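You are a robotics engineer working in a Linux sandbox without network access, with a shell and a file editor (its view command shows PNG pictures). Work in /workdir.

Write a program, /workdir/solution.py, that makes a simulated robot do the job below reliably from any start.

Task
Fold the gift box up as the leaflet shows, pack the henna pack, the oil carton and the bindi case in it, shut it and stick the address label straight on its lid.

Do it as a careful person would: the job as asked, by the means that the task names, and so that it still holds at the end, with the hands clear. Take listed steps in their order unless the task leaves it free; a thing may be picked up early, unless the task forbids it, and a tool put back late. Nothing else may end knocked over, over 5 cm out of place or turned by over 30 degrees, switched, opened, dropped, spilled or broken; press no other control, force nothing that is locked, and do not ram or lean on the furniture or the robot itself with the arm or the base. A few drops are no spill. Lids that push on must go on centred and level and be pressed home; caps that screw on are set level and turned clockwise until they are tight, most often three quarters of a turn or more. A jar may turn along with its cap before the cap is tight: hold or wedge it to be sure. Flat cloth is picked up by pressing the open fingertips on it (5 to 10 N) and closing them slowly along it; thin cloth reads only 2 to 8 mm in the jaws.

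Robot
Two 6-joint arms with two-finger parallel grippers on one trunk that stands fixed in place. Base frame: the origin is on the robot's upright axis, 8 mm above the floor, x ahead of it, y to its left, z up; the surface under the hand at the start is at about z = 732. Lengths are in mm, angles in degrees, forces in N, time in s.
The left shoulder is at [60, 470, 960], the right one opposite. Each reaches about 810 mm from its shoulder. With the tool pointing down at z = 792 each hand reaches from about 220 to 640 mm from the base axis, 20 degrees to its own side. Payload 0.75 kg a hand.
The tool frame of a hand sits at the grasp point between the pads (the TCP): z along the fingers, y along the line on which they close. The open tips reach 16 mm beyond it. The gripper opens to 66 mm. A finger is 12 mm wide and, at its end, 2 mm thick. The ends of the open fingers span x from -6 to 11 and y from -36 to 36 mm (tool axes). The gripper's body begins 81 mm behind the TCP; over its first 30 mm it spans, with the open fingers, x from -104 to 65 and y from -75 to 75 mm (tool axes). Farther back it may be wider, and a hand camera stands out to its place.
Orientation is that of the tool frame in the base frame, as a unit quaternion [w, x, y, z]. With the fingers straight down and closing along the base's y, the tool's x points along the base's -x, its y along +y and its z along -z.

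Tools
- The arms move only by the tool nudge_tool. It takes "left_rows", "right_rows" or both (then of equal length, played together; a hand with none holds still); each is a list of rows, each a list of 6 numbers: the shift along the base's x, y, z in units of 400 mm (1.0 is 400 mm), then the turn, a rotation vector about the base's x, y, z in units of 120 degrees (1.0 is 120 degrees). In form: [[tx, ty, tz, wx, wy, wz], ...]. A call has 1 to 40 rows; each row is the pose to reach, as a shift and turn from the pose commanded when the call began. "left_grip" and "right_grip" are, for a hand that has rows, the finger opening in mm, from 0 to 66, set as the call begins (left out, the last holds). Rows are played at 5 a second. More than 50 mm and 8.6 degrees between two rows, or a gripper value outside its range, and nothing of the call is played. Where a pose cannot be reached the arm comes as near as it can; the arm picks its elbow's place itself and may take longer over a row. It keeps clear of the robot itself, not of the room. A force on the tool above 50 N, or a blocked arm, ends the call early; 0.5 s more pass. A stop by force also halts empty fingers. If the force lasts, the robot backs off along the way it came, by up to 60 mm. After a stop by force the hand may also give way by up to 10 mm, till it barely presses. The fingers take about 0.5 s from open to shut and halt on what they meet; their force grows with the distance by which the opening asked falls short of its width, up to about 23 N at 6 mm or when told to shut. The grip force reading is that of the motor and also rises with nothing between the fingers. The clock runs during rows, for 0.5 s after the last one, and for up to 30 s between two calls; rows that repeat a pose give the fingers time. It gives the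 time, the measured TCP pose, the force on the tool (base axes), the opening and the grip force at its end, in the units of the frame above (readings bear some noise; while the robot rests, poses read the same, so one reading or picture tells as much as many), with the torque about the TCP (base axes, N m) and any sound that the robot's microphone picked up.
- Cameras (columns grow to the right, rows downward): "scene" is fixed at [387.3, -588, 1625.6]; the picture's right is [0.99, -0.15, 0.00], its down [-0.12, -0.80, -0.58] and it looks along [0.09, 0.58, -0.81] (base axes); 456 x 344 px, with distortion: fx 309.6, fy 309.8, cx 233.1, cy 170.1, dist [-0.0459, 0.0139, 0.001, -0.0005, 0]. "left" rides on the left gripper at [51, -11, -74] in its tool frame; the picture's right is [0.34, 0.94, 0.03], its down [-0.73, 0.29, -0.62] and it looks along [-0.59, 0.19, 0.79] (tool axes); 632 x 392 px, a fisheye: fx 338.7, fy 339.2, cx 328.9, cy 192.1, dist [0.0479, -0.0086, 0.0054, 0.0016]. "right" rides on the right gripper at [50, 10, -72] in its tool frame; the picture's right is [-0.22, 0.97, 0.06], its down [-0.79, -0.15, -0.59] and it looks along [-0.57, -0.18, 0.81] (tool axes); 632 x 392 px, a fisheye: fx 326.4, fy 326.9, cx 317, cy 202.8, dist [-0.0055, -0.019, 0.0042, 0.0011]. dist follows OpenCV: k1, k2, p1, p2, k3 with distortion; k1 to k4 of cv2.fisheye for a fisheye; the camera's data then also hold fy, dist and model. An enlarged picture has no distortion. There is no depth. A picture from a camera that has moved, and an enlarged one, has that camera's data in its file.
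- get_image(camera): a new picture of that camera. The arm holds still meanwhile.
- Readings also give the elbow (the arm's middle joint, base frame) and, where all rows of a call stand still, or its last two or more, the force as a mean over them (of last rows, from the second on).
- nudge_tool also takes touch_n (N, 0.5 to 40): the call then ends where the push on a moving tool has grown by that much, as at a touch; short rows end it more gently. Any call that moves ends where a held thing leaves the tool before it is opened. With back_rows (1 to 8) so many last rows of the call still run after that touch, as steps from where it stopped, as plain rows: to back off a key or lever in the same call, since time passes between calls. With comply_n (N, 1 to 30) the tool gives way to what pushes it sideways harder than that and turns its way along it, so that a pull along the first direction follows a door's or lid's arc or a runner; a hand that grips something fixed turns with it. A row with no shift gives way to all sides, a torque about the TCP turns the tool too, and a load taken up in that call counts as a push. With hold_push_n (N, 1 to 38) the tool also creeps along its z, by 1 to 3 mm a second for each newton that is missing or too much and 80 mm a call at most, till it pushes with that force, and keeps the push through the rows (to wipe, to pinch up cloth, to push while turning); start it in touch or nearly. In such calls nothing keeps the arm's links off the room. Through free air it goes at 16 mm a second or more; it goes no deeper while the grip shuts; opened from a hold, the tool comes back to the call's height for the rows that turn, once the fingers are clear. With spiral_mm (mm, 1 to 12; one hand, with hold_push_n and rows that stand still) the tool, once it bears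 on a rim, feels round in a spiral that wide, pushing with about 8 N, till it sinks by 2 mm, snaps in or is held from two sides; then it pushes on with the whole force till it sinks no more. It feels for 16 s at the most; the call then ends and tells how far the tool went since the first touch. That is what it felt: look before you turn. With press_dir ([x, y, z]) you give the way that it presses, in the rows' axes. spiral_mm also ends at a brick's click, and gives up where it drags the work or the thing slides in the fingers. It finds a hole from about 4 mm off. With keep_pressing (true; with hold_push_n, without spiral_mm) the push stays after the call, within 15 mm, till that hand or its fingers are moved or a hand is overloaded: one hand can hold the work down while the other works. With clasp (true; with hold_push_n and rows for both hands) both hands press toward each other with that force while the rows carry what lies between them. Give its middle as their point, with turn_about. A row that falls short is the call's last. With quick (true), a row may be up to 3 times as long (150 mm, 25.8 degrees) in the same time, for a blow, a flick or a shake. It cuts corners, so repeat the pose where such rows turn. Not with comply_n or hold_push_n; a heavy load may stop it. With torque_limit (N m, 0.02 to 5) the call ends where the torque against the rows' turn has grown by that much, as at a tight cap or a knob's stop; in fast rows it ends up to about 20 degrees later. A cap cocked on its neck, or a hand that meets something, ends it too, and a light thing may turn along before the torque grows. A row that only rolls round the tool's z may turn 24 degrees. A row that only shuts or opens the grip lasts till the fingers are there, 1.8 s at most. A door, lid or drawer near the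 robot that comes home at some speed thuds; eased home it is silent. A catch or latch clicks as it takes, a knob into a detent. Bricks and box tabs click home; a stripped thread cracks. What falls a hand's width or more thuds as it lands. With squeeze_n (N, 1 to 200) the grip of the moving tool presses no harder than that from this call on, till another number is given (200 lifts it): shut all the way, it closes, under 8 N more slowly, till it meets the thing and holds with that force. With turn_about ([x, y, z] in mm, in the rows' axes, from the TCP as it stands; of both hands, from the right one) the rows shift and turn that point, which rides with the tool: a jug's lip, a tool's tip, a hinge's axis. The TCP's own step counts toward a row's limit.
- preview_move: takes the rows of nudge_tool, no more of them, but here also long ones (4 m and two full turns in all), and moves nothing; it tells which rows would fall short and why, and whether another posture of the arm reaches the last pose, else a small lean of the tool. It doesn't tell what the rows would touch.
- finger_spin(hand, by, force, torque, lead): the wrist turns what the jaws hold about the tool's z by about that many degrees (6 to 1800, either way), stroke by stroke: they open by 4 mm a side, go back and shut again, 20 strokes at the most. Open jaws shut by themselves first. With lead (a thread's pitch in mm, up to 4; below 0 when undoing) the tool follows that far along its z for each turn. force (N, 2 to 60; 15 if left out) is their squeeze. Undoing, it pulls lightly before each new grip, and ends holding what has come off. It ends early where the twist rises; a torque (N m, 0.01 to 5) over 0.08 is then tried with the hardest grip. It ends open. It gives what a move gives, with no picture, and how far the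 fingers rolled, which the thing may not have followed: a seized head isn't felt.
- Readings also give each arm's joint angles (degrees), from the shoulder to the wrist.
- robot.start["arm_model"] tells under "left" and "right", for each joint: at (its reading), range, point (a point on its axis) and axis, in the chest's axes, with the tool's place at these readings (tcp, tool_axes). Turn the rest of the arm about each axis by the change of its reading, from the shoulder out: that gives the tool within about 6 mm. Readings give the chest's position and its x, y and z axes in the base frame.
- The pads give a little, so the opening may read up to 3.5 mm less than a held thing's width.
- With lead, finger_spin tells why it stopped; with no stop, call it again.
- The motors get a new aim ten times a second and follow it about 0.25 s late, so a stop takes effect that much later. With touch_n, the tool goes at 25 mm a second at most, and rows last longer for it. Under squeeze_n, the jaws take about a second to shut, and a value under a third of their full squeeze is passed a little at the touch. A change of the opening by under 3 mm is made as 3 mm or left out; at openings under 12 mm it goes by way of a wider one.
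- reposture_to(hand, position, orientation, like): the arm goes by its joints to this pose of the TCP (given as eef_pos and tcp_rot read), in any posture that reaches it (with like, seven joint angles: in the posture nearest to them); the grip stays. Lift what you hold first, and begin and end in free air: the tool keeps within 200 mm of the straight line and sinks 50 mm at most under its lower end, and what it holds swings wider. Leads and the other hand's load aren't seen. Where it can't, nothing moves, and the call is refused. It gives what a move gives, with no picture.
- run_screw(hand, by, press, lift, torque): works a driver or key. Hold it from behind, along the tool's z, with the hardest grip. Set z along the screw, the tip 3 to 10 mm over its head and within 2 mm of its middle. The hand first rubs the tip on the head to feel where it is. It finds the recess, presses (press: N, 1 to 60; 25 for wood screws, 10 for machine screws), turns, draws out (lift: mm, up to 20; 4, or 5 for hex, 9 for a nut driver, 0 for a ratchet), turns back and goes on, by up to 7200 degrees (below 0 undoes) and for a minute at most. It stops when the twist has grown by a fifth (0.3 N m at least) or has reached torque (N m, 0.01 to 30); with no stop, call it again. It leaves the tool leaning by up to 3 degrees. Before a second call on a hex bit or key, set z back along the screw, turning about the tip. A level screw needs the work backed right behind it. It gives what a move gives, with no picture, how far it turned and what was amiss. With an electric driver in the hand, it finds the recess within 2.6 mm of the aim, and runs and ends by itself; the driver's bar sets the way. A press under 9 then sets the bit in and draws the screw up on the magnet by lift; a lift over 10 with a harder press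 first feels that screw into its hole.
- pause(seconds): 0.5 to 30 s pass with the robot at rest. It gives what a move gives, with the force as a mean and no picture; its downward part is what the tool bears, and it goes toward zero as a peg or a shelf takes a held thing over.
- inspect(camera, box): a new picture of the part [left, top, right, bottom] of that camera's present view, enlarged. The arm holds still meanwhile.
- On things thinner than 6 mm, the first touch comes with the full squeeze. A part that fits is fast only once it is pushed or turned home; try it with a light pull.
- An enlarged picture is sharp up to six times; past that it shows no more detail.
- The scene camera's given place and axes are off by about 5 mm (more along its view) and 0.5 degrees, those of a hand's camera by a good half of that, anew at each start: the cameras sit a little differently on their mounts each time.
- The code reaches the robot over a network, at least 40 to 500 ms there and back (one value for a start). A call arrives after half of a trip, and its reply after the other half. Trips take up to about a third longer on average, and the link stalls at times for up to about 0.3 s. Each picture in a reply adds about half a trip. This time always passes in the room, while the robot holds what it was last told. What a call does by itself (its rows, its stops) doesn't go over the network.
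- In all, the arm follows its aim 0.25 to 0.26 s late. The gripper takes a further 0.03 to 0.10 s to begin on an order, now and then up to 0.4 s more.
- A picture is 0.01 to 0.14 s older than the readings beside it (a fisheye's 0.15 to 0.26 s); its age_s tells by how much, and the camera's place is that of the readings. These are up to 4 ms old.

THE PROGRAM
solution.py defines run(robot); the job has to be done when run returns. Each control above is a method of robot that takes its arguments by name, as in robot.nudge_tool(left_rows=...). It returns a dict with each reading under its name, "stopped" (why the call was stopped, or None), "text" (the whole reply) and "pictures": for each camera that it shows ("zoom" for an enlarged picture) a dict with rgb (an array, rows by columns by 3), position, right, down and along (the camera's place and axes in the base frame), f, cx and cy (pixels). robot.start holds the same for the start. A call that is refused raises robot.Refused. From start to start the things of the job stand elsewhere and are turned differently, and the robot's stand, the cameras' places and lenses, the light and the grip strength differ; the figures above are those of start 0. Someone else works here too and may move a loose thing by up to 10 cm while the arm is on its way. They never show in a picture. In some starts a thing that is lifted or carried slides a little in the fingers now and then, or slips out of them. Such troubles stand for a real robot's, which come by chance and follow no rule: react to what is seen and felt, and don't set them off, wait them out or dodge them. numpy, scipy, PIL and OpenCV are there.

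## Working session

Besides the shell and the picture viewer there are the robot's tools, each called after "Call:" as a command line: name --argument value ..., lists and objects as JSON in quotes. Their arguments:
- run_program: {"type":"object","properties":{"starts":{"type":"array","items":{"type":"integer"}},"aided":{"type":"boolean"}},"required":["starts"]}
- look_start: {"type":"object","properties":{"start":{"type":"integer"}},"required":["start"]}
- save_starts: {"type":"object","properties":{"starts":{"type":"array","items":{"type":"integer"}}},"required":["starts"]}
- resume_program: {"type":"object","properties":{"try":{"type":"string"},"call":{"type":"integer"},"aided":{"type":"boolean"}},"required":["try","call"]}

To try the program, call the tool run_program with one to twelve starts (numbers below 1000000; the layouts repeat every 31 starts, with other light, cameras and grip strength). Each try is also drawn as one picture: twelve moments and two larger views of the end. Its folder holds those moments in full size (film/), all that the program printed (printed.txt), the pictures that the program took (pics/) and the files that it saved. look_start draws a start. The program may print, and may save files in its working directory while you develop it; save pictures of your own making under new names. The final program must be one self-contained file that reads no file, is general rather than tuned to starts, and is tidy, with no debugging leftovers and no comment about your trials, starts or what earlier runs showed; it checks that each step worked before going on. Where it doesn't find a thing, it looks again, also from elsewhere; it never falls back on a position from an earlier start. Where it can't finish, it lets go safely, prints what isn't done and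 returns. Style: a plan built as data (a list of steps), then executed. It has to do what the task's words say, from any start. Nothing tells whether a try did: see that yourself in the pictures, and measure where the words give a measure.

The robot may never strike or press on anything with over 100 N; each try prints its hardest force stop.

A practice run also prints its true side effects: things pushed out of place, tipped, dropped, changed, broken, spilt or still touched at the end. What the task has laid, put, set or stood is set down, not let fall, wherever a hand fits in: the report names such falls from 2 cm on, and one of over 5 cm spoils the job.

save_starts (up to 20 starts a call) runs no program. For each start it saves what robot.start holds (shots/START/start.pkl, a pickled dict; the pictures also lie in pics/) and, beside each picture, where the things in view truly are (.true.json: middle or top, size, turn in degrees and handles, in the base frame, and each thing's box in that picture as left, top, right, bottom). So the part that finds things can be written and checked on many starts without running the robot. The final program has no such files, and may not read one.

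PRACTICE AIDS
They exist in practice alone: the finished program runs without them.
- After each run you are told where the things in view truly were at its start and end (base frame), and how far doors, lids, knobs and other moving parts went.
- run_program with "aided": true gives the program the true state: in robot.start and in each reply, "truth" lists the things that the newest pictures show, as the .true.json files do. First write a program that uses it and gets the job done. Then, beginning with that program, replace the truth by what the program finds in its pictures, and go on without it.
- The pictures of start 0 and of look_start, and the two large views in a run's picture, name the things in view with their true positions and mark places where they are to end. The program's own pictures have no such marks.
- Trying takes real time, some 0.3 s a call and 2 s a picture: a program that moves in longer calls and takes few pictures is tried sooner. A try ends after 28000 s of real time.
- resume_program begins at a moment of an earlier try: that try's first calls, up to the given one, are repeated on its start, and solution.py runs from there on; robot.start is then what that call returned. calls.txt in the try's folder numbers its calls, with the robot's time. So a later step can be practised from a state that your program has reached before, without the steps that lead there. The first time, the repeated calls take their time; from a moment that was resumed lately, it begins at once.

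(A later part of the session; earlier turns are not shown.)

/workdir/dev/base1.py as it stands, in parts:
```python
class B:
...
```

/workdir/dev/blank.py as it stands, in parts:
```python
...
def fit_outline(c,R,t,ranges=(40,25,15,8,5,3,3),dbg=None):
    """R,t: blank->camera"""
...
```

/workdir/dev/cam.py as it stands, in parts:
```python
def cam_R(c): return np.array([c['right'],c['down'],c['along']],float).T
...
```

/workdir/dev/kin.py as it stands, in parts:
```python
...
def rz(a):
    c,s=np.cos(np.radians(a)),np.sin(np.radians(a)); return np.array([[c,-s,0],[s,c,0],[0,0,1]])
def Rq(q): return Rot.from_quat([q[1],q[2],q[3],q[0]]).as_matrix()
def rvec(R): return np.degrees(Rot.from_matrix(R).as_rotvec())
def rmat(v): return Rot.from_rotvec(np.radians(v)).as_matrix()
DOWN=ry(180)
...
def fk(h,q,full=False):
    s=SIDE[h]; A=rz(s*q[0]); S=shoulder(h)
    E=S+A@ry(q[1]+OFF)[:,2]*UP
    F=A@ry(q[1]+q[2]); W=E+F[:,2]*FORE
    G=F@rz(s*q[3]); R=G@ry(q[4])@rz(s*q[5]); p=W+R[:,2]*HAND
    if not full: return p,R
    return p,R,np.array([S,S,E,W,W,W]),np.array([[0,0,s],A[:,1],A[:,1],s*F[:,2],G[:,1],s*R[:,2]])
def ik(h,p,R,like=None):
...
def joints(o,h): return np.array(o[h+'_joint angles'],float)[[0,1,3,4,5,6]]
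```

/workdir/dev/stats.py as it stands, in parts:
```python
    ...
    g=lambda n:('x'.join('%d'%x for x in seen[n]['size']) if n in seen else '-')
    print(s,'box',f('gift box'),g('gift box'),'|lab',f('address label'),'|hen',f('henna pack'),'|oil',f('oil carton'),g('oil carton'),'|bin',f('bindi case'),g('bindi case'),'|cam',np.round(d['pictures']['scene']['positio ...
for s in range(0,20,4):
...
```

```bash
cd /workdir; grep -c reach runs/005_*/printed.txt; tail -22 runs/005_start1/printed.txt | cut -c1-260 | grep -v '^left'; cat > dev/t3.py <<'E'
for f in('kin','cam','blank'): exec(open(f'dev/{f}.py').read())
np.set_printoptions(suppress=True,precision=2,linewidth=200)
for run in('005_start8','005_start1'):
  d=pickle.load(open(f'runs/{run}/data.pkl','rb'))
  for h in('left','right'):
    E=[];T=[];DQ=[];Q=[];qp=None
    for l in d['log']:
        if h not in l['hands']: continue
        o=l['o']; q=ik(h,np.array(o[h+'_eef_pos']),Rq(o[h+'_tcp_rot'])); q=joints(o,h); qc=ik(h,*l['cmd'][h])
        p,R,P,A=fk(h,q,True); J=np.c_[np.cross(A,p-P)/1000,A]
        E.append(qc-q); T.append(-J@np.r_[o[h+'_contact_force'],o[h+'_ft_torque']]); DQ.append(q-qp if qp is not None else 0*q); qp=q; Q.append(q)
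    E,T,DQ,Q=map(np.array,(E,T,DQ,Q)); print(run,h,'fk err',p-o[h+'_eef_pos'])
    for j in range(6):
        k=np.polyfit(E[:,j],T[:,j],1); r=(T[:,j]-np.polyval(k,E[:,j])).std()
        pos=(DQ[:,j]>.15)&(DQ[:,j]<5); neg=(DQ[:,j]<-.15)&(DQ[:,j]>-5)
        print(j,'Nm/deg %.2f off %.2f res deg %.2f'%(k[0],k[1],r/k[0]),'pos %.2f+-%.2f neg %.2f+-%.2f'%(E[pos,j].mean(),E[pos,j].std(),E[neg,j].mean(),E[neg,j].std()))
    if run=='005_start8' and h=='left':
        for i in range(28): print(Q[i].round(0),DQ[i],E[i])
E
python3 dev/t3.py
```

```text
runs/005_start1/printed.txt:1
runs/005_start8/printed.txt:1
r cmd [359.9 -87.8 869.5] err [-5.2 -8.6 -9.5] qerr [-1.   0.4  1.5  3.3  1.2 -3.5] F [-0.6, 0.0, -2.5]  
r cmd [ 330. -380. 1020.] err [-3.  -0.1 -1.7] qerr [-0.9  0.2  0.1  1.6  0.7 -0.9] F [-0.3, -0.1, -3.2]  
clock: 344.7
right_eef_pos: [327.1, -372.3, 1015.3]
right_tcp_rot: [-0.01, -0.003, 1.0, -0.004]
right_contact_force: [-1.6, -0.8, -0.7]
right_ft_torque: [-0.01, 0.12, 0.06]
right_width: 65.9
right_gripper_force: 0.0
right_joint angles: [20.1, -12.6, 0.0, 112.3, -0.1, 81.5, 19.7]
right_elbow: [53.1, -472.0, 1266.0]
chest position: [-0.4, -0.1, 960.0]
chest axes: [[1.0, 0.0, 0.0], [0.0, 1.0, 0.0], [0.0, 0.0, 1.0]]
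{'stopped': None, 'text': 'right hand would fall short: row 2 (row 2: the arm is stretched; short by 547.0 mm and 0.0 degrees; no clear posture reaches the last pose from here)', 'right hand would fall short': 'row 2 (row 2: the arm is stretched; short by 547.
005_start8 left fk err [ 0.66 -0.1   0.33]
0 Nm/deg 0.04 off -0.00 res deg 8.10 pos 0.42+-0.23 neg -0.07+-0.27
1 Nm/deg 0.24 off -0.15 res deg 2.86 pos 0.29+-0.20 neg -1.17+-0.40
2 Nm/deg 1.46 off 0.50 res deg 0.83 pos -0.23+-0.39 neg -0.86+-0.46
3 Nm/deg -0.00 off -0.01 res deg -44.04 pos -0.06+-0.79 neg -0.36+-0.74
4 Nm/deg -0.10 off -0.01 res deg -10.51 pos 0.11+-0.60 neg 0.06+-0.51
5 Nm/deg 0.02 off -0.01 res deg 3.28 pos 0.50+-0.65 neg -0.03+-0.70
[ 18. -13. 111.   0.  82.   9.] [ 0. -0.  0.  0.  0.  0.] [ 0.23 -0.53  1.03 -0.2  -0.4  -0.37]
[54. 46. 59.  4. 77. 21.] [ 35.3  59.3 -52.3   3.6  -4.8  12.3] [ 0.13  0.24 -1.1   0.16  0.6  -0.22]
[52. 46. 57.  0. 73. 25.] [-1.7 -0.5 -1.9 -3.8 -4.   3.5] [-0.17 -1.26 -1.2  -0.04  0.6   0.28]
[53. 46. 59.  4. 76. 21.] [ 1.5  0.2  1.8  3.7  3.6 -3.4] [ 0.33  0.54 -1.    0.26  1.   -0.32]
[55. 48. 60.  8. 81. 17.] [ 2.   2.1  1.6  4.   4.4 -3.9] [ 0.33  0.44 -0.6   0.26  0.6  -0.42]
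[54. 48. 59.  4. 77. 20.] [-1.5 -0.3 -1.3 -3.8 -3.8  3.1] [-0.17 -1.26 -1.3   0.06  0.4   0.48]
[ 56.  23. 101.   6.  37.  47.] [  2.1 -25.2  41.5   1.6 -40.3  26.5] [ 0.18 -0.78 -0.32  0.91  0.17 -0.53]
[54. 23. 99.  9. 40. 44.] [-1.5  0.8 -1.3  3.9  3.8 -3.2] [-0.32  0.42 -1.02  1.01  0.37 -1.33]
[ 56.  23. 100.   5.  37.  48.] [ 1.5 -0.7  1.1 -4.2 -3.8  3.8] [ 0.18 -0.88 -0.12  1.21  0.17 -1.13]
[ 56.  23. 100.   5.  37.  48.] [0. 0. 0. 0. 0. 0.] [ 0.18 -0.88 -0.12  1.21  0.17 -1.13]
[ 40.  21. 105.  31.  38. -63.] [ -16.    -1.5    4.9   25.6    1.8 -110.9] [ 0.28  0.01 -0.37 -1.23 -0.46  1.21]
[ 41.  23. 107.  27.  43. -67.] [ 1.5  1.6  1.4 -3.9  4.3 -3.6] [ 0.78  0.41  0.23 -1.33 -0.76  0.81]
[ 40.  22. 106.  31.  39. -64.] [-1.5 -0.5 -1.2  3.7 -3.8  3.4] [ 0.28 -1.09 -0.57 -1.03 -0.96  1.41]
[ 40.  22. 106.  32.  38. -64.] [-0.1 -0.3 -0.1  0.9 -0.7  0.1] [ 0.18 -0.99 -0.67 -1.53 -0.66  1.71]
[ 40.  22. 105.  32.  38. -63.] [-0.3 -0.1 -0.1  0.4 -0.2  0.2] [ 0.28 -1.09 -0.77 -1.53 -0.86  1.91]
[ 39.  22. 105.  32.  38. -62.] [-0.1  0.  -0.6 -0.3 -0.1  1.1] [ 0.18 -1.29 -0.37 -0.83 -1.16  1.21]
[ 39.  22. 105.  33.  37. -62.] [-0.3 -0.4  0.   1.1 -0.8  0.1] [ 0.28 -1.09 -0.57 -1.53 -0.76  1.51]
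[ 39.  21. 105.  33.  37. -62.] [-0.2 -0.2  0.   0.1 -0.2  0. ] [ 0.28 -1.09 -0.77 -1.23 -0.96  1.91]
[ 39.  21. 105.  33.  37. -62.] [ 0.   0.   0.  -0.1  0.3  0.1] [ 0.48 -0.89 -0.57 -1.53 -0.86  1.41]
[ 39.  21. 105.  32.  37. -62.] [ 0.   0.   0.  -0.4  0.  -0.1] [ 0.68 -0.69 -0.37 -1.53 -0.46  1.11]
[ 39.  21. 105.  32.  38. -62.] [ 0.1  0.   0.  -0.6  0.7 -0.2] [ 0.78 -0.49 -0.17 -1.33 -0.76  0.91]
[ 39.  21. 105.  31.  38. -63.] [ 0.2  0.   0.  -0.5  0.5 -0.3] [ 0.78 -0.29  0.03 -1.23 -0.86  0.81]
[ 39.  21. 105.  31.  39. -63.] [ 0.2  0.   0.  -0.6  0.6 -0.5] [ 0.78 -0.09  0.23 -1.03 -1.06  0.91]
[ 40.  21. 105.  31.  39. -64.] [ 0.1  0.   0.3  0.2  0.1 -0.7] [ 0.88  0.11  0.13 -1.63 -0.76  1.21]
[ 40.  21. 105.  30.  39. -64.] [ 0.3  0.   0.2 -0.3  0.1 -0.6] [ 0.78  0.31  0.13 -1.73 -0.46  1.41]
[ 40.  22. 105.  29.  40. -64.] [ 0.3  0.4  0.  -1.1  1.1 -0.1] [ 0.68  0.11  0.33 -1.03 -1.16  1.11]
[ 66.  45.  61. -16.  78.  48.] [ 25.8  23.2 -44.7 -45.3  37.8 112.9] [-0.02  0.03 -0.94  0.49  0.44 -0.06]
[ 68.  44.  59. -20.  74.  45.] [ 1.8 -0.7 -1.5 -3.8 -4.1 -3.5] [ 0.18 -1.27 -1.44  0.29  0.54 -0.56]
005_start8 right fk err [ 0.25 -0.03  0.12]
0 Nm/deg 0.11 off -0.07 res deg 3.31 pos 0.77+-0.24 neg 0.10+-0.32
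1 Nm/deg 0.28 off -0.11 res deg 2.20 pos 0.40+-0.39 neg -0.75+-0.56
2 Nm/deg 0.98 off -0.17 res deg 1.05 pos 0.30+-0.53 neg -0.33+-0.51
3 Nm/deg 0.03 off 0.05 res deg 3.89 pos -0.90+-0.77 neg -1.25+-0.73
4 Nm/deg 0.02 off -0.00 res deg 45.74 pos -0.93+-0.79 neg -0.97+-0.68
5 Nm/deg 0.01 off -0.01 res deg 4.99 pos 0.95+-0.81 neg 0.58+-0.79
005_start1 left fk err [ 0.12 -0.33 -0.22]
0 Nm/deg 0.19 off -0.00 res deg 1.92 pos 0.43+-0.36 neg -0.17+-0.33
1 Nm/deg 0.93 off 0.06 res deg 0.64 pos 0.31+-0.37 neg -1.01+-0.31
2 Nm/deg 0.87 off 0.48 res deg 1.06 pos -0.27+-0.58 neg -1.07+-0.52
3 Nm/deg 0.00 off 0.01 res deg 48.40 pos -0.31+-0.92 neg -0.24+-1.06
4 Nm/deg -0.01 off -0.02 res deg -50.85 pos -0.15+-0.96 neg -0.25+-0.84
5 Nm/deg 0.01 off -0.00 res deg 5.51 pos 0.36+-0.94 neg -0.09+-0.96
005_start1 right fk err [0.41 0.2  0.31]
0 Nm/deg 0.36 off -0.18 res deg 1.20 pos 0.70+-0.22 neg 0.21+-0.19
1 Nm/deg 0.60 off -0.32 res deg 1.20 pos 0.72+-0.48 neg -0.58+-0.63
2 Nm/deg 0.69 off 0.76 res deg 1.61 pos -0.61+-0.75 neg -1.42+-0.74
3 Nm/deg -0.00 off -0.00 res deg -27.96 pos -1.27+-0.91 neg -1.66+-0.82
4 Nm/deg 0.08 off 0.12 res deg 10.65 pos -0.01+-0.88 neg -0.33+-0.99
5 Nm/deg 0.00 off -0.00 res deg 16.96 pos 1.53+-0.93 neg 1.18+-0.93
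```

```bash
cd /workdir; cat > dev/t3.py <<'E'
for f in('kin','cam','blank'): exec(open(f'dev/{f}.py').read())
np.set_printoptions(suppress=True,precision=2,linewidth=200)
def grav(h,q):
    p,R,P,A=fk(h,q,True); S,E,W=P[0],P[2],P[3]
    ms=[(0.8,S+(E-S)*.7,2),(0.75,E+(W-E)*.6,3),(0.9,W+R[:,2]*90-R[:,0]*12,6)]
    t=np.zeros(6)
    for m,c,n in ms:
        t[:n]+=np.sum(np.cross(c-P[:n],[0,0,-9.81*m])*A[:n],1)/1000
    return t
for run in('005_start8','005_start1'):
  d=pickle.load(open(f'runs/{run}/data.pkl','rb'))
  for h in('left','right'):
    L=[l for l in d['log'] if h in l['hands']]
    Q=np.array([joints(l['o'],h) for l in L]); DQ=np.diff(Q,axis=0,prepend=Q[:1]); G=np.array([grav(h,q) for q in Q])
    mv=(abs(DQ)>.15)&(abs(DQ)<6); S=np.sign(DQ)
    def EE(x): return np.array([ik(h,l['cmd'][h][0]+x[:3],l['cmd'][h][1]@rmat(x[3:6])) for l in L])-Q
    def res(x): return (EE(x)-S*(x[6:12]+x[18:24]*abs(G))-G*x[12:18])
    sol=least_squares(lambda x:np.r_[res(x)[mv],x[12:]*.05],np.zeros(24),loss='soft_l1',f_scale=.2); x=sol.x
    print(run,h,'off',x[:6],'cmd0 vs DOWN',rvec(L[0]['prev'][h][1]@rmat(x[3:6])@DOWN.T),'\n d',x[6:12],'g',x[12:18],'dg',x[18:],'\n res',np.array([res(x)[mv[:,j],j].std() for j in range(6)]),'G',G.mean(0))
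    E=EE(x);T=[]
    for l,q in zip(L,Q):
        o=l['o'];p,R,P,A=fk(h,q,True); J=np.c_[np.cross(A,p-P)/1000,A]; T.append(-J@np.r_[o[h+'_contact_force'],o[h+'_ft_torque']])
    T=np.array(T)
    for j in range(6):
        A=np.c_[T[:,j],G[:,j],1+0*T[:,j]]; k=np.linalg.lstsq(A,E[:,j],rcond=None)[0]; print('  ',j,'deg/Nm,g,c',k,'res %.2f'%(E[:,j]-A@k).std(),'Tstd %.2f'%T[:,j].std())
    if run=='005_start8' and h=='left':
        for i in range(1,26): print(DQ[i],E[i],T[i])
E
python3 dev/t3.py
```

```text
005_start8 left off [ 1.6  -0.69  7.    0.36 -1.1  -0.05] cmd0 vs DOWN [-0.02  0.16 -0.06] 
 d [ 0.23 -0.02  0.86  0.08  0.    0.36] g [-0.   -0.15 -0.13 -0.46 -0.38 -0.75] dg [-0.    0.09 -0.14  0.12  0.58 -1.09] 
 res [0.08 0.19 0.21 0.19 0.19 0.19] G [ 0.    8.23  3.82  0.01  0.12 -0.  ]
   0 deg/Nm,g,c [0.06 0.   0.02] res 0.25 Tstd 0.36
   1 deg/Nm,g,c [ 0.2  -0.01 -1.05] res 0.62 Tstd 0.71
   2 deg/Nm,g,c [ 0.21 -0.04 -0.27] res 0.28 Tstd 1.47
   3 deg/Nm,g,c [ 0.4  -0.44  0.03] res 0.22 Tstd 0.12
   4 deg/Nm,g,c [-0.03 -0.3  -0.01] res 0.22 Tstd 1.01
   5 deg/Nm,g,c [5.14 1.63 0.03] res 0.25 Tstd 0.05
[ 35.3  59.3 -52.3   3.6  -4.8  12.3] [ 0.06 -0.84 -0.48  0.1  -0.1  -0.19] [-0.26 -1.24 -2.42 -0.05 -1.6  -0.03]
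[-1.7 -0.5 -1.9 -3.8 -4.   3.5] [-0.21 -2.21 -0.71 -0.17 -0.09  0.33] [-0.5  -0.89  0.36 -0.19  0.73  0.02]
[ 1.5  0.2  1.8  3.7  3.6 -3.4] [ 0.26 -0.54 -0.38  0.2   0.3  -0.29] [-0.61  1.39  1.07 -0.24  0.32 -0.06]
[ 2.   2.1  1.6  4.   4.4 -3.9] [ 0.23 -0.75  0.14  0.26 -0.11 -0.4 ] [ 0.1   0.45 -0.28  0.   -0.45 -0.07]
[-1.5 -0.3 -1.3 -3.8 -3.8  3.1] [-0.24 -2.34 -0.68 -0.   -0.3   0.51] [ 0.38 -1.32 -0.59  0.13  0.13  0.04]
[  2.1 -25.2  41.5   1.6 -40.3  26.5] [ 0.35 -1.64 -0.23 -0.24 -0.1   0.65] [ 0.01 -0.42  1.41 -0.02  0.91  0.03]
[-1.5  0.8 -1.3  3.9  3.8 -3.2] [-0.16 -0.48 -0.89  0.03  0.05 -0.3 ] [-0.33 -0.29 -1.63 -0.02 -0.92 -0.04]
[ 1.5 -0.7  1.1 -4.2 -3.8  3.8] [ 0.35 -1.74 -0.03  0.06 -0.1   0.05] [ 0.04 -0.38  1.5  -0.06  0.97 -0.02]
[0. 0. 0. 0. 0. 0.] [ 0.35 -1.74 -0.03  0.06 -0.1   0.05] [ 0.32 -0.3   1.58  0.06  0.98  0.02]
[ -16.    -1.5    4.9   25.6    1.8 -110.9] [-0.24 -0.58 -0.63  0.23  0.3  -0.08] [-0.42 -0.14 -0.47  0.01 -0.25  0.02]
[ 1.5  1.6  1.4 -3.9  4.3 -3.6] [ 0.2  -0.24 -0.03  0.01  0.15 -0.39] [-0.24  0.95  0.82 -0.35  0.15 -0.11]
[-1.5 -0.5 -1.2  3.7 -3.8  3.4] [-0.24 -1.68 -0.83  0.43 -0.2   0.12] [-0.13 -1.11 -0.78  0.22 -0.15  0.09]
[-0.1 -0.3 -0.1  0.9 -0.7  0.1] [-0.34 -1.58 -0.93 -0.05  0.08  0.41] [ 0.01 -1.03 -0.21  0.13  0.15  0.08]
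[-0.3 -0.1 -0.1  0.4 -0.2  0.2] [-0.23 -1.67 -1.03 -0.04 -0.13  0.6 ] [ 0.1  -1.71 -1.26  0.34 -0.21  0.09]
[-0.1  0.  -0.6 -0.3 -0.1  1.1] [-0.33 -1.86 -0.63  0.67 -0.45 -0.11] [ 0.09 -1.33 -0.85  0.16 -0.11  0.02]
[-0.3 -0.4  0.   1.1 -0.8  0.1] [-0.22 -1.66 -0.83 -0.02 -0.06  0.18] [ 0.05 -1.28 -0.19  0.05  0.21 -0.01]
[-0.2 -0.2  0.   0.1 -0.2  0. ] [-0.21 -1.65 -1.03  0.3  -0.28  0.57] [-0.12 -1.13 -0.81  0.14 -0.15  0.05]
[ 0.   0.   0.  -0.1  0.3  0.1] [-0.02 -1.46 -0.83 -0.02 -0.16  0.08] [ 0.12 -0.87 -0.8   0.14 -0.13 -0.01]
[ 0.   0.   0.  -0.4  0.  -0.1] [ 0.17 -1.26 -0.63 -0.03  0.25 -0.21] [ 0.66 -0.24  0.47 -0.    0.37 -0.09]
[ 0.1  0.   0.  -0.6  0.7 -0.2] [ 0.27 -1.07 -0.43  0.16 -0.03 -0.4 ] [ 0.42 -0.07 -0.47  0.04 -0.1  -0.11]
[ 0.2  0.   0.  -0.5  0.5 -0.3] [ 0.26 -0.88 -0.23  0.25 -0.12 -0.49] [ 0.01 -0.01 -0.12 -0.06 -0.03 -0.07]
[ 0.2  0.   0.  -0.6  0.6 -0.5] [ 0.26 -0.68 -0.03  0.43 -0.3  -0.38] [-0.03  0.35  0.17 -0.04 -0.01 -0.01]
[ 0.1  0.   0.3  0.2  0.1 -0.7] [ 0.35 -0.49 -0.13 -0.18  0.01 -0.08] [ 0.22  0.89  0.67 -0.13  0.18 -0.07]
[ 0.3  0.   0.2 -0.3  0.1 -0.6] [ 0.24 -0.29 -0.13 -0.29  0.33  0.13] [ 0.59  0.73  0.72 -0.05  0.3  -0.08]
[ 0.3  0.4  0.  -1.1  1.1 -0.1] [ 0.14 -0.5   0.07  0.4  -0.36 -0.16] [ 0.06  0.44 -0.21  0.04 -0.2   0.02]
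005_start8 right off [ 1.02  0.78 10.87 -1.2  -0.9  -0.02] cmd0 vs DOWN [ 0.18 -0.09  0.37] 
 d [0.31 0.46 0.54 0.11 0.04 0.31] g [-0.   -0.15 -0.13 -0.58 -0.39 -0.67] dg [-0.    0.02 -0.06  0.2   0.16 -4.64] 
 res [0.1  0.24 0.22 0.15 0.17 0.19] G [ 0.    7.98  3.81 -0.12  0.12  0.02]
   0 deg/Nm,g,c [ 0.22  0.   -0.03] res 0.31 Tstd 0.36
   1 deg/Nm,g,c [ 0.33 -0.03 -0.8 ] res 0.58 Tstd 0.64
   2 deg/Nm,g,c [ 0.25 -0.03 -0.34] res 0.29 Tstd 1.21
   3 deg/Nm,g,c [ 0.61 -0.63  0.02] res 0.19 Tstd 0.14
   4 deg/Nm,g,c [ 0.04 -0.66  0.04] res 0.22 Tstd 0.84
   5 deg/Nm,g,c [ 3.45 -0.14 -0.01] res 0.23 Tstd 0.05
005_start1 left off [ 0.08 -0.26  7.54  0.79 -0.96  0.01] cmd0 vs DOWN [ 0.01  0.07 -0.12] 
 d [0.32 0.34 0.84 0.11 0.09 0.21] g [-0.   -0.16 -0.11 -0.62 -0.45  3.11] dg [-0.    0.04 -0.11  0.04  0.36  0.62] 
 res [0.06 0.29 0.17 0.17 0.17 0.19] G [0.   7.94 3.74 0.04 0.13 0.  ]
   0 deg/Nm,g,c [ 0.42  0.   -0.01] res 0.28 Tstd 0.37
   1 deg/Nm,g,c [ 0.52 -0.06 -0.63] res 0.43 Tstd 0.87
   2 deg/Nm,g,c [ 0.36 -0.19  0.32] res 0.25 Tstd 1.08
   3 deg/Nm,g,c [ 0.15 -0.75  0.03] res 0.25 Tstd 0.14
   4 deg/Nm,g,c [-0.06 -0.67  0.02] res 0.24 Tstd 0.61
   5 deg/Nm,g,c [ 3.74  2.43 -0.  ] res 0.26 Tstd 0.05
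005_start1 right off [ 0.05 -1.01  9.7  -1.29 -0.66 -0.03] cmd0 vs DOWN [0.03 0.03 0.37] 
 d [0.25 0.26 0.29 0.03 0.16 0.31] g [ 0.   -0.15 -0.14 -0.54 -0.21  0.26] dg [-0.    0.06  0.03  0.47 -0.2  -3.21] 
 res [0.07 0.33 0.24 0.19 0.2  0.25] G [ 0.    8.31  3.79 -0.06  0.23  0.02]
   0 deg/Nm,g,c [ 0.21  0.   -0.01] res 0.24 Tstd 0.45
   1 deg/Nm,g,c [ 0.49 -0.13 -0.11] res 0.53 Tstd 0.85
   2 deg/Nm,g,c [ 0.29 -0.22  0.32] res 0.25 Tstd 1.25
   3 deg/Nm,g,c [ 0.24 -0.69 -0.04] res 0.25 Tstd 0.12
   4 deg/Nm,g,c [ 0.08 -0.57  0.08] res 0.24 Tstd 0.84
   5 deg/Nm,g,c [ 3.51 -1.18  0.04] res 0.29 Tstd 0.05
```

```bash
cd /workdir; cat >> dev/kin.py <<'E'
def grav(h,q):
    p,R,P,A=fk(h,q,True); S,E,W=P[0],P[2],P[3]
    ms=[(0.8,S+(E-S)*.7,2),(0.75,E+(W-E)*.6,3),(0.9,W+R[:,2]*90-R[:,0]*12,6)]
    t=np.zeros(6)
    for m,c,n in ms:
        t[:n]+=np.sum(np.cross(c-P[:n],[0,0,-9.81*m])*A[:n],1)/1000
    return t
E
cat > dev/t4.py <<'E'
for f in('kin','cam','blank'): exec(open(f'dev/{f}.py').read())
np.set_printoptions(suppress=True,precision=2,linewidth=200)
LOC={'back wall':(78.2,0),'front wall':(-77.6,0),'lid':(154.7,0)}
for n,s in(('left',1),('right',-1)):
    for k,v in{'back ear':(76.6,107.2),'front ear':(-76.6,107.2),'inner wall':(0,173.7),'outer wall':(0,115),'wall top':(0,144.6),'lid wing':(155.2,96)}.items(): LOC[n+' '+k]=(v[0],s*v[1])
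def truepose(T):
    A=np.array([LOC[n[9:]] for n in T if n[9:] in LOC]);B=np.array([T[n]['centre'][:2] for n in T if n[9:] in LOC])
    a=(A-A.mean(0))@[1,1j]; b=(B-B.mean(0))@[1,1j]; y=np.degrees(np.angle((b*a.conj()).sum()))
    t=T['gift box']
    return np.r_[B.mean(0)-rz(y)[:2,:2]@A.mean(0),(t['centre'][2]+1.5+t['foot_top_z'][0]+3+t['foot_top_z'][1])/3],rz(y)
out={}
for run in('005_start8','005_start1'):
  d=pickle.load(open(f'runs/{run}/data.pkl','rb')); T={t['name']:t for p in d['pics'] for t in p['truth']}
  o,Rb=truepose(T)
  for h in('left','right'):
    L=[l for l in d['log'] if h in l['hands']]; clk=[l['o']['clock'] for l in L]; obs=[]
    for c in d['pics']:
        if c['cam']!=h: continue
        C=cam_R(c); R,t,info=fit_outline(c,C.T@Rb,C.T@(o-c['position']))
        Ct=Rb@R.T; pt=o-Ct@t
        p=np.array(c['o'][h+'_eef_pos']); Rt=Rq(c['o'][h+'_tcp_rot']); q=ik(h,p,Rt); i=clk.index(c['o']['clock'])
        obs.append(dict(q=q,sg=np.sign(ik(h,*L[i]['cmd'][h])-ik(h,*L[i-1]['cmd'][h])),Ct=Ct,pt=pt,M=Rt.T@C,m=Rt.T@(c['position']-p),G=grav(h,q),n=len(info['res']),med=np.median(abs(info['res']))))
    out[run,h]=obs
pickle.dump(out,open('dev/cal.pkl','wb'))
E
python3 dev/t4.py; cat > dev/t5.py <<'E'
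for f in('kin','cam','blank'): exec(open(f'dev/{f}.py').read())
np.set_printoptions(suppress=True,precision=2,linewidth=200)
out=pickle.load(open('dev/cal.pkl','rb'))
for (run,h),obs in out.items():
    print(run,h,'mount std',np.std([o['m'] for o in obs],0),'med',np.max([o['med'] for o in obs]),min(o['n'] for o in obs))
    def res(x):
        r=[]
        for o in obs:
            p,R=fk(h,o['q']+x[:6]+x[12:18]*o['G']+x[18:24]*o['sg']+x[27:33]*np.tanh(o['G']/.03)); p=p+x[24:27]
            M=rmat(x[9:12])@o['M']; Rt=o['Ct']@M.T; pt=o['pt']-Rt@(o['m']+x[6:9])
            r.append(np.r_[pt-p,R.T@rvec(Rt@R.T)*3])
        return np.array(r)
    for name,w in(('off+mount',[.1]*6+[.2]*3+[1]*3+[1e3]*21),('+flex',[.1]*6+[.2]*3+[1]*3+[.3]*6+[1e3]*15),('+backlash',[.1]*6+[.2]*3+[1]*3+[.3]*12+[1e3]*9),('+gsign',[.1]*6+[.2]*3+[1]*3+[.3]*12+[1e3]*6+[.3]*3),('+base',[.1]*6+[.2]*3+[1]*3+[.3]*12+[.2]*3+[1e3]*3+[.3]*3)):
        x=least_squares(lambda x:np.r_[res(x).ravel(),x*w],np.zeros(33)).x
        print('  ',name,res(x).std(0))
        if name=='+gsign': print('     off',x[:6],'mount',x[6:12],'\n     flex',x[12:18],'back',x[18:24],'gs',x[30:])
E
python3 dev/t5.py
```

```text
005_start8 left mount std [0.16 0.18 0.26] med 0.20287708778214258 126
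   off+mount [0.76 1.94 0.94 0.81 0.66 0.81]
   +flex [0.63 1.51 0.58 1.02 0.6  0.45]
   +backlash [0.52 1.46 0.53 1.   0.58 0.44]
   +gsign [0.53 1.43 0.53 1.   0.57 0.39]
     off [ 0.81 -2.29  1.46  1.36 -4.08  0.19] mount [ 1.71  2.16  2.34  0.12 -0.23 -0.11] 
     flex [-0.    0.09  0.19  0.65 -0.88  0.07] back [-0.03 -0.04  0.   -0.08 -0.08 -0.05] gs [ 0.17 -0.05 -0.26]
   +base [0.36 0.51 0.47 0.3  0.24 0.34]
005_start8 right mount std [0.22 0.22 0.14] med 0.21528523413437697 150
   off+mount [0.55 0.45 0.49 0.48 0.41 0.49]
   +flex [0.47 0.49 0.44 0.47 0.42 0.47]
   +backlash [0.35 0.47 0.39 0.44 0.39 0.35]
   +gsign [0.35 0.47 0.39 0.43 0.39 0.35]
     off [ 0.62 -0.03 -0.26 -1.09 -0.38 -2.48] mount [-1.63  4.25  5.04  0.01  0.21 -0.18] 
     flex [ 0.   -0.03  0.1   0.07  0.34 -0.1 ] back [-0.02 -0.02 -0.03 -0.09 -0.04 -0.07] gs [0.01 0.02 0.02]
   +base [0.38 0.46 0.39 0.44 0.36 0.35]
005_start1 left mount std [0.23 0.27 0.36] med 0.2715773463444805 128
   off+mount [0.36 0.66 0.68 0.4  0.4  0.31]
   +flex [0.25 0.6  0.68 0.41 0.38 0.28]
   +backlash [0.25 0.6  0.65 0.41 0.36 0.27]
   +gsign [0.28 0.57 0.65 0.43 0.34 0.23]
     off [ 0.65 -0.29 -0.65 -0.86 -1.    2.85] mount [ 2.73 -1.25 -2.2  -0.03 -0.05 -0.02] 
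     flex [ 0.   -0.02  0.36 -0.13 -0.6   0.1 ] back [-0.01 -0.03  0.   -0.02  0.    0.01] gs [ 0.07  0.07 -0.11]
   +base [0.25 0.27 0.64 0.3  0.31 0.24]
005_start1 right mount std [0.29 0.19 0.23] med 0.16981348873418856 144
   off+mount [0.38 0.64 0.41 0.43 0.3  0.38]
   +flex [0.32 0.51 0.4  0.49 0.29 0.18]
   +backlash [0.3  0.5  0.4  0.48 0.28 0.19]
   +gsign [0.27 0.5  0.4  0.49 0.29 0.18]
     off [-0.32 -0.37 -0.29  1.82 -0.55 -2.31] mount [ 2.96  0.75 -1.46 -0.15 -0.42 -0.04] 
     flex [ 0.   -0.01  0.2   0.44 -0.4  -0.35] back [-0.01  0.   -0.01 -0.01 -0.02  0.01] gs [ 0.02  0.13 -0.1 ]
   +base [0.27 0.3  0.34 0.24 0.21 0.16]
```

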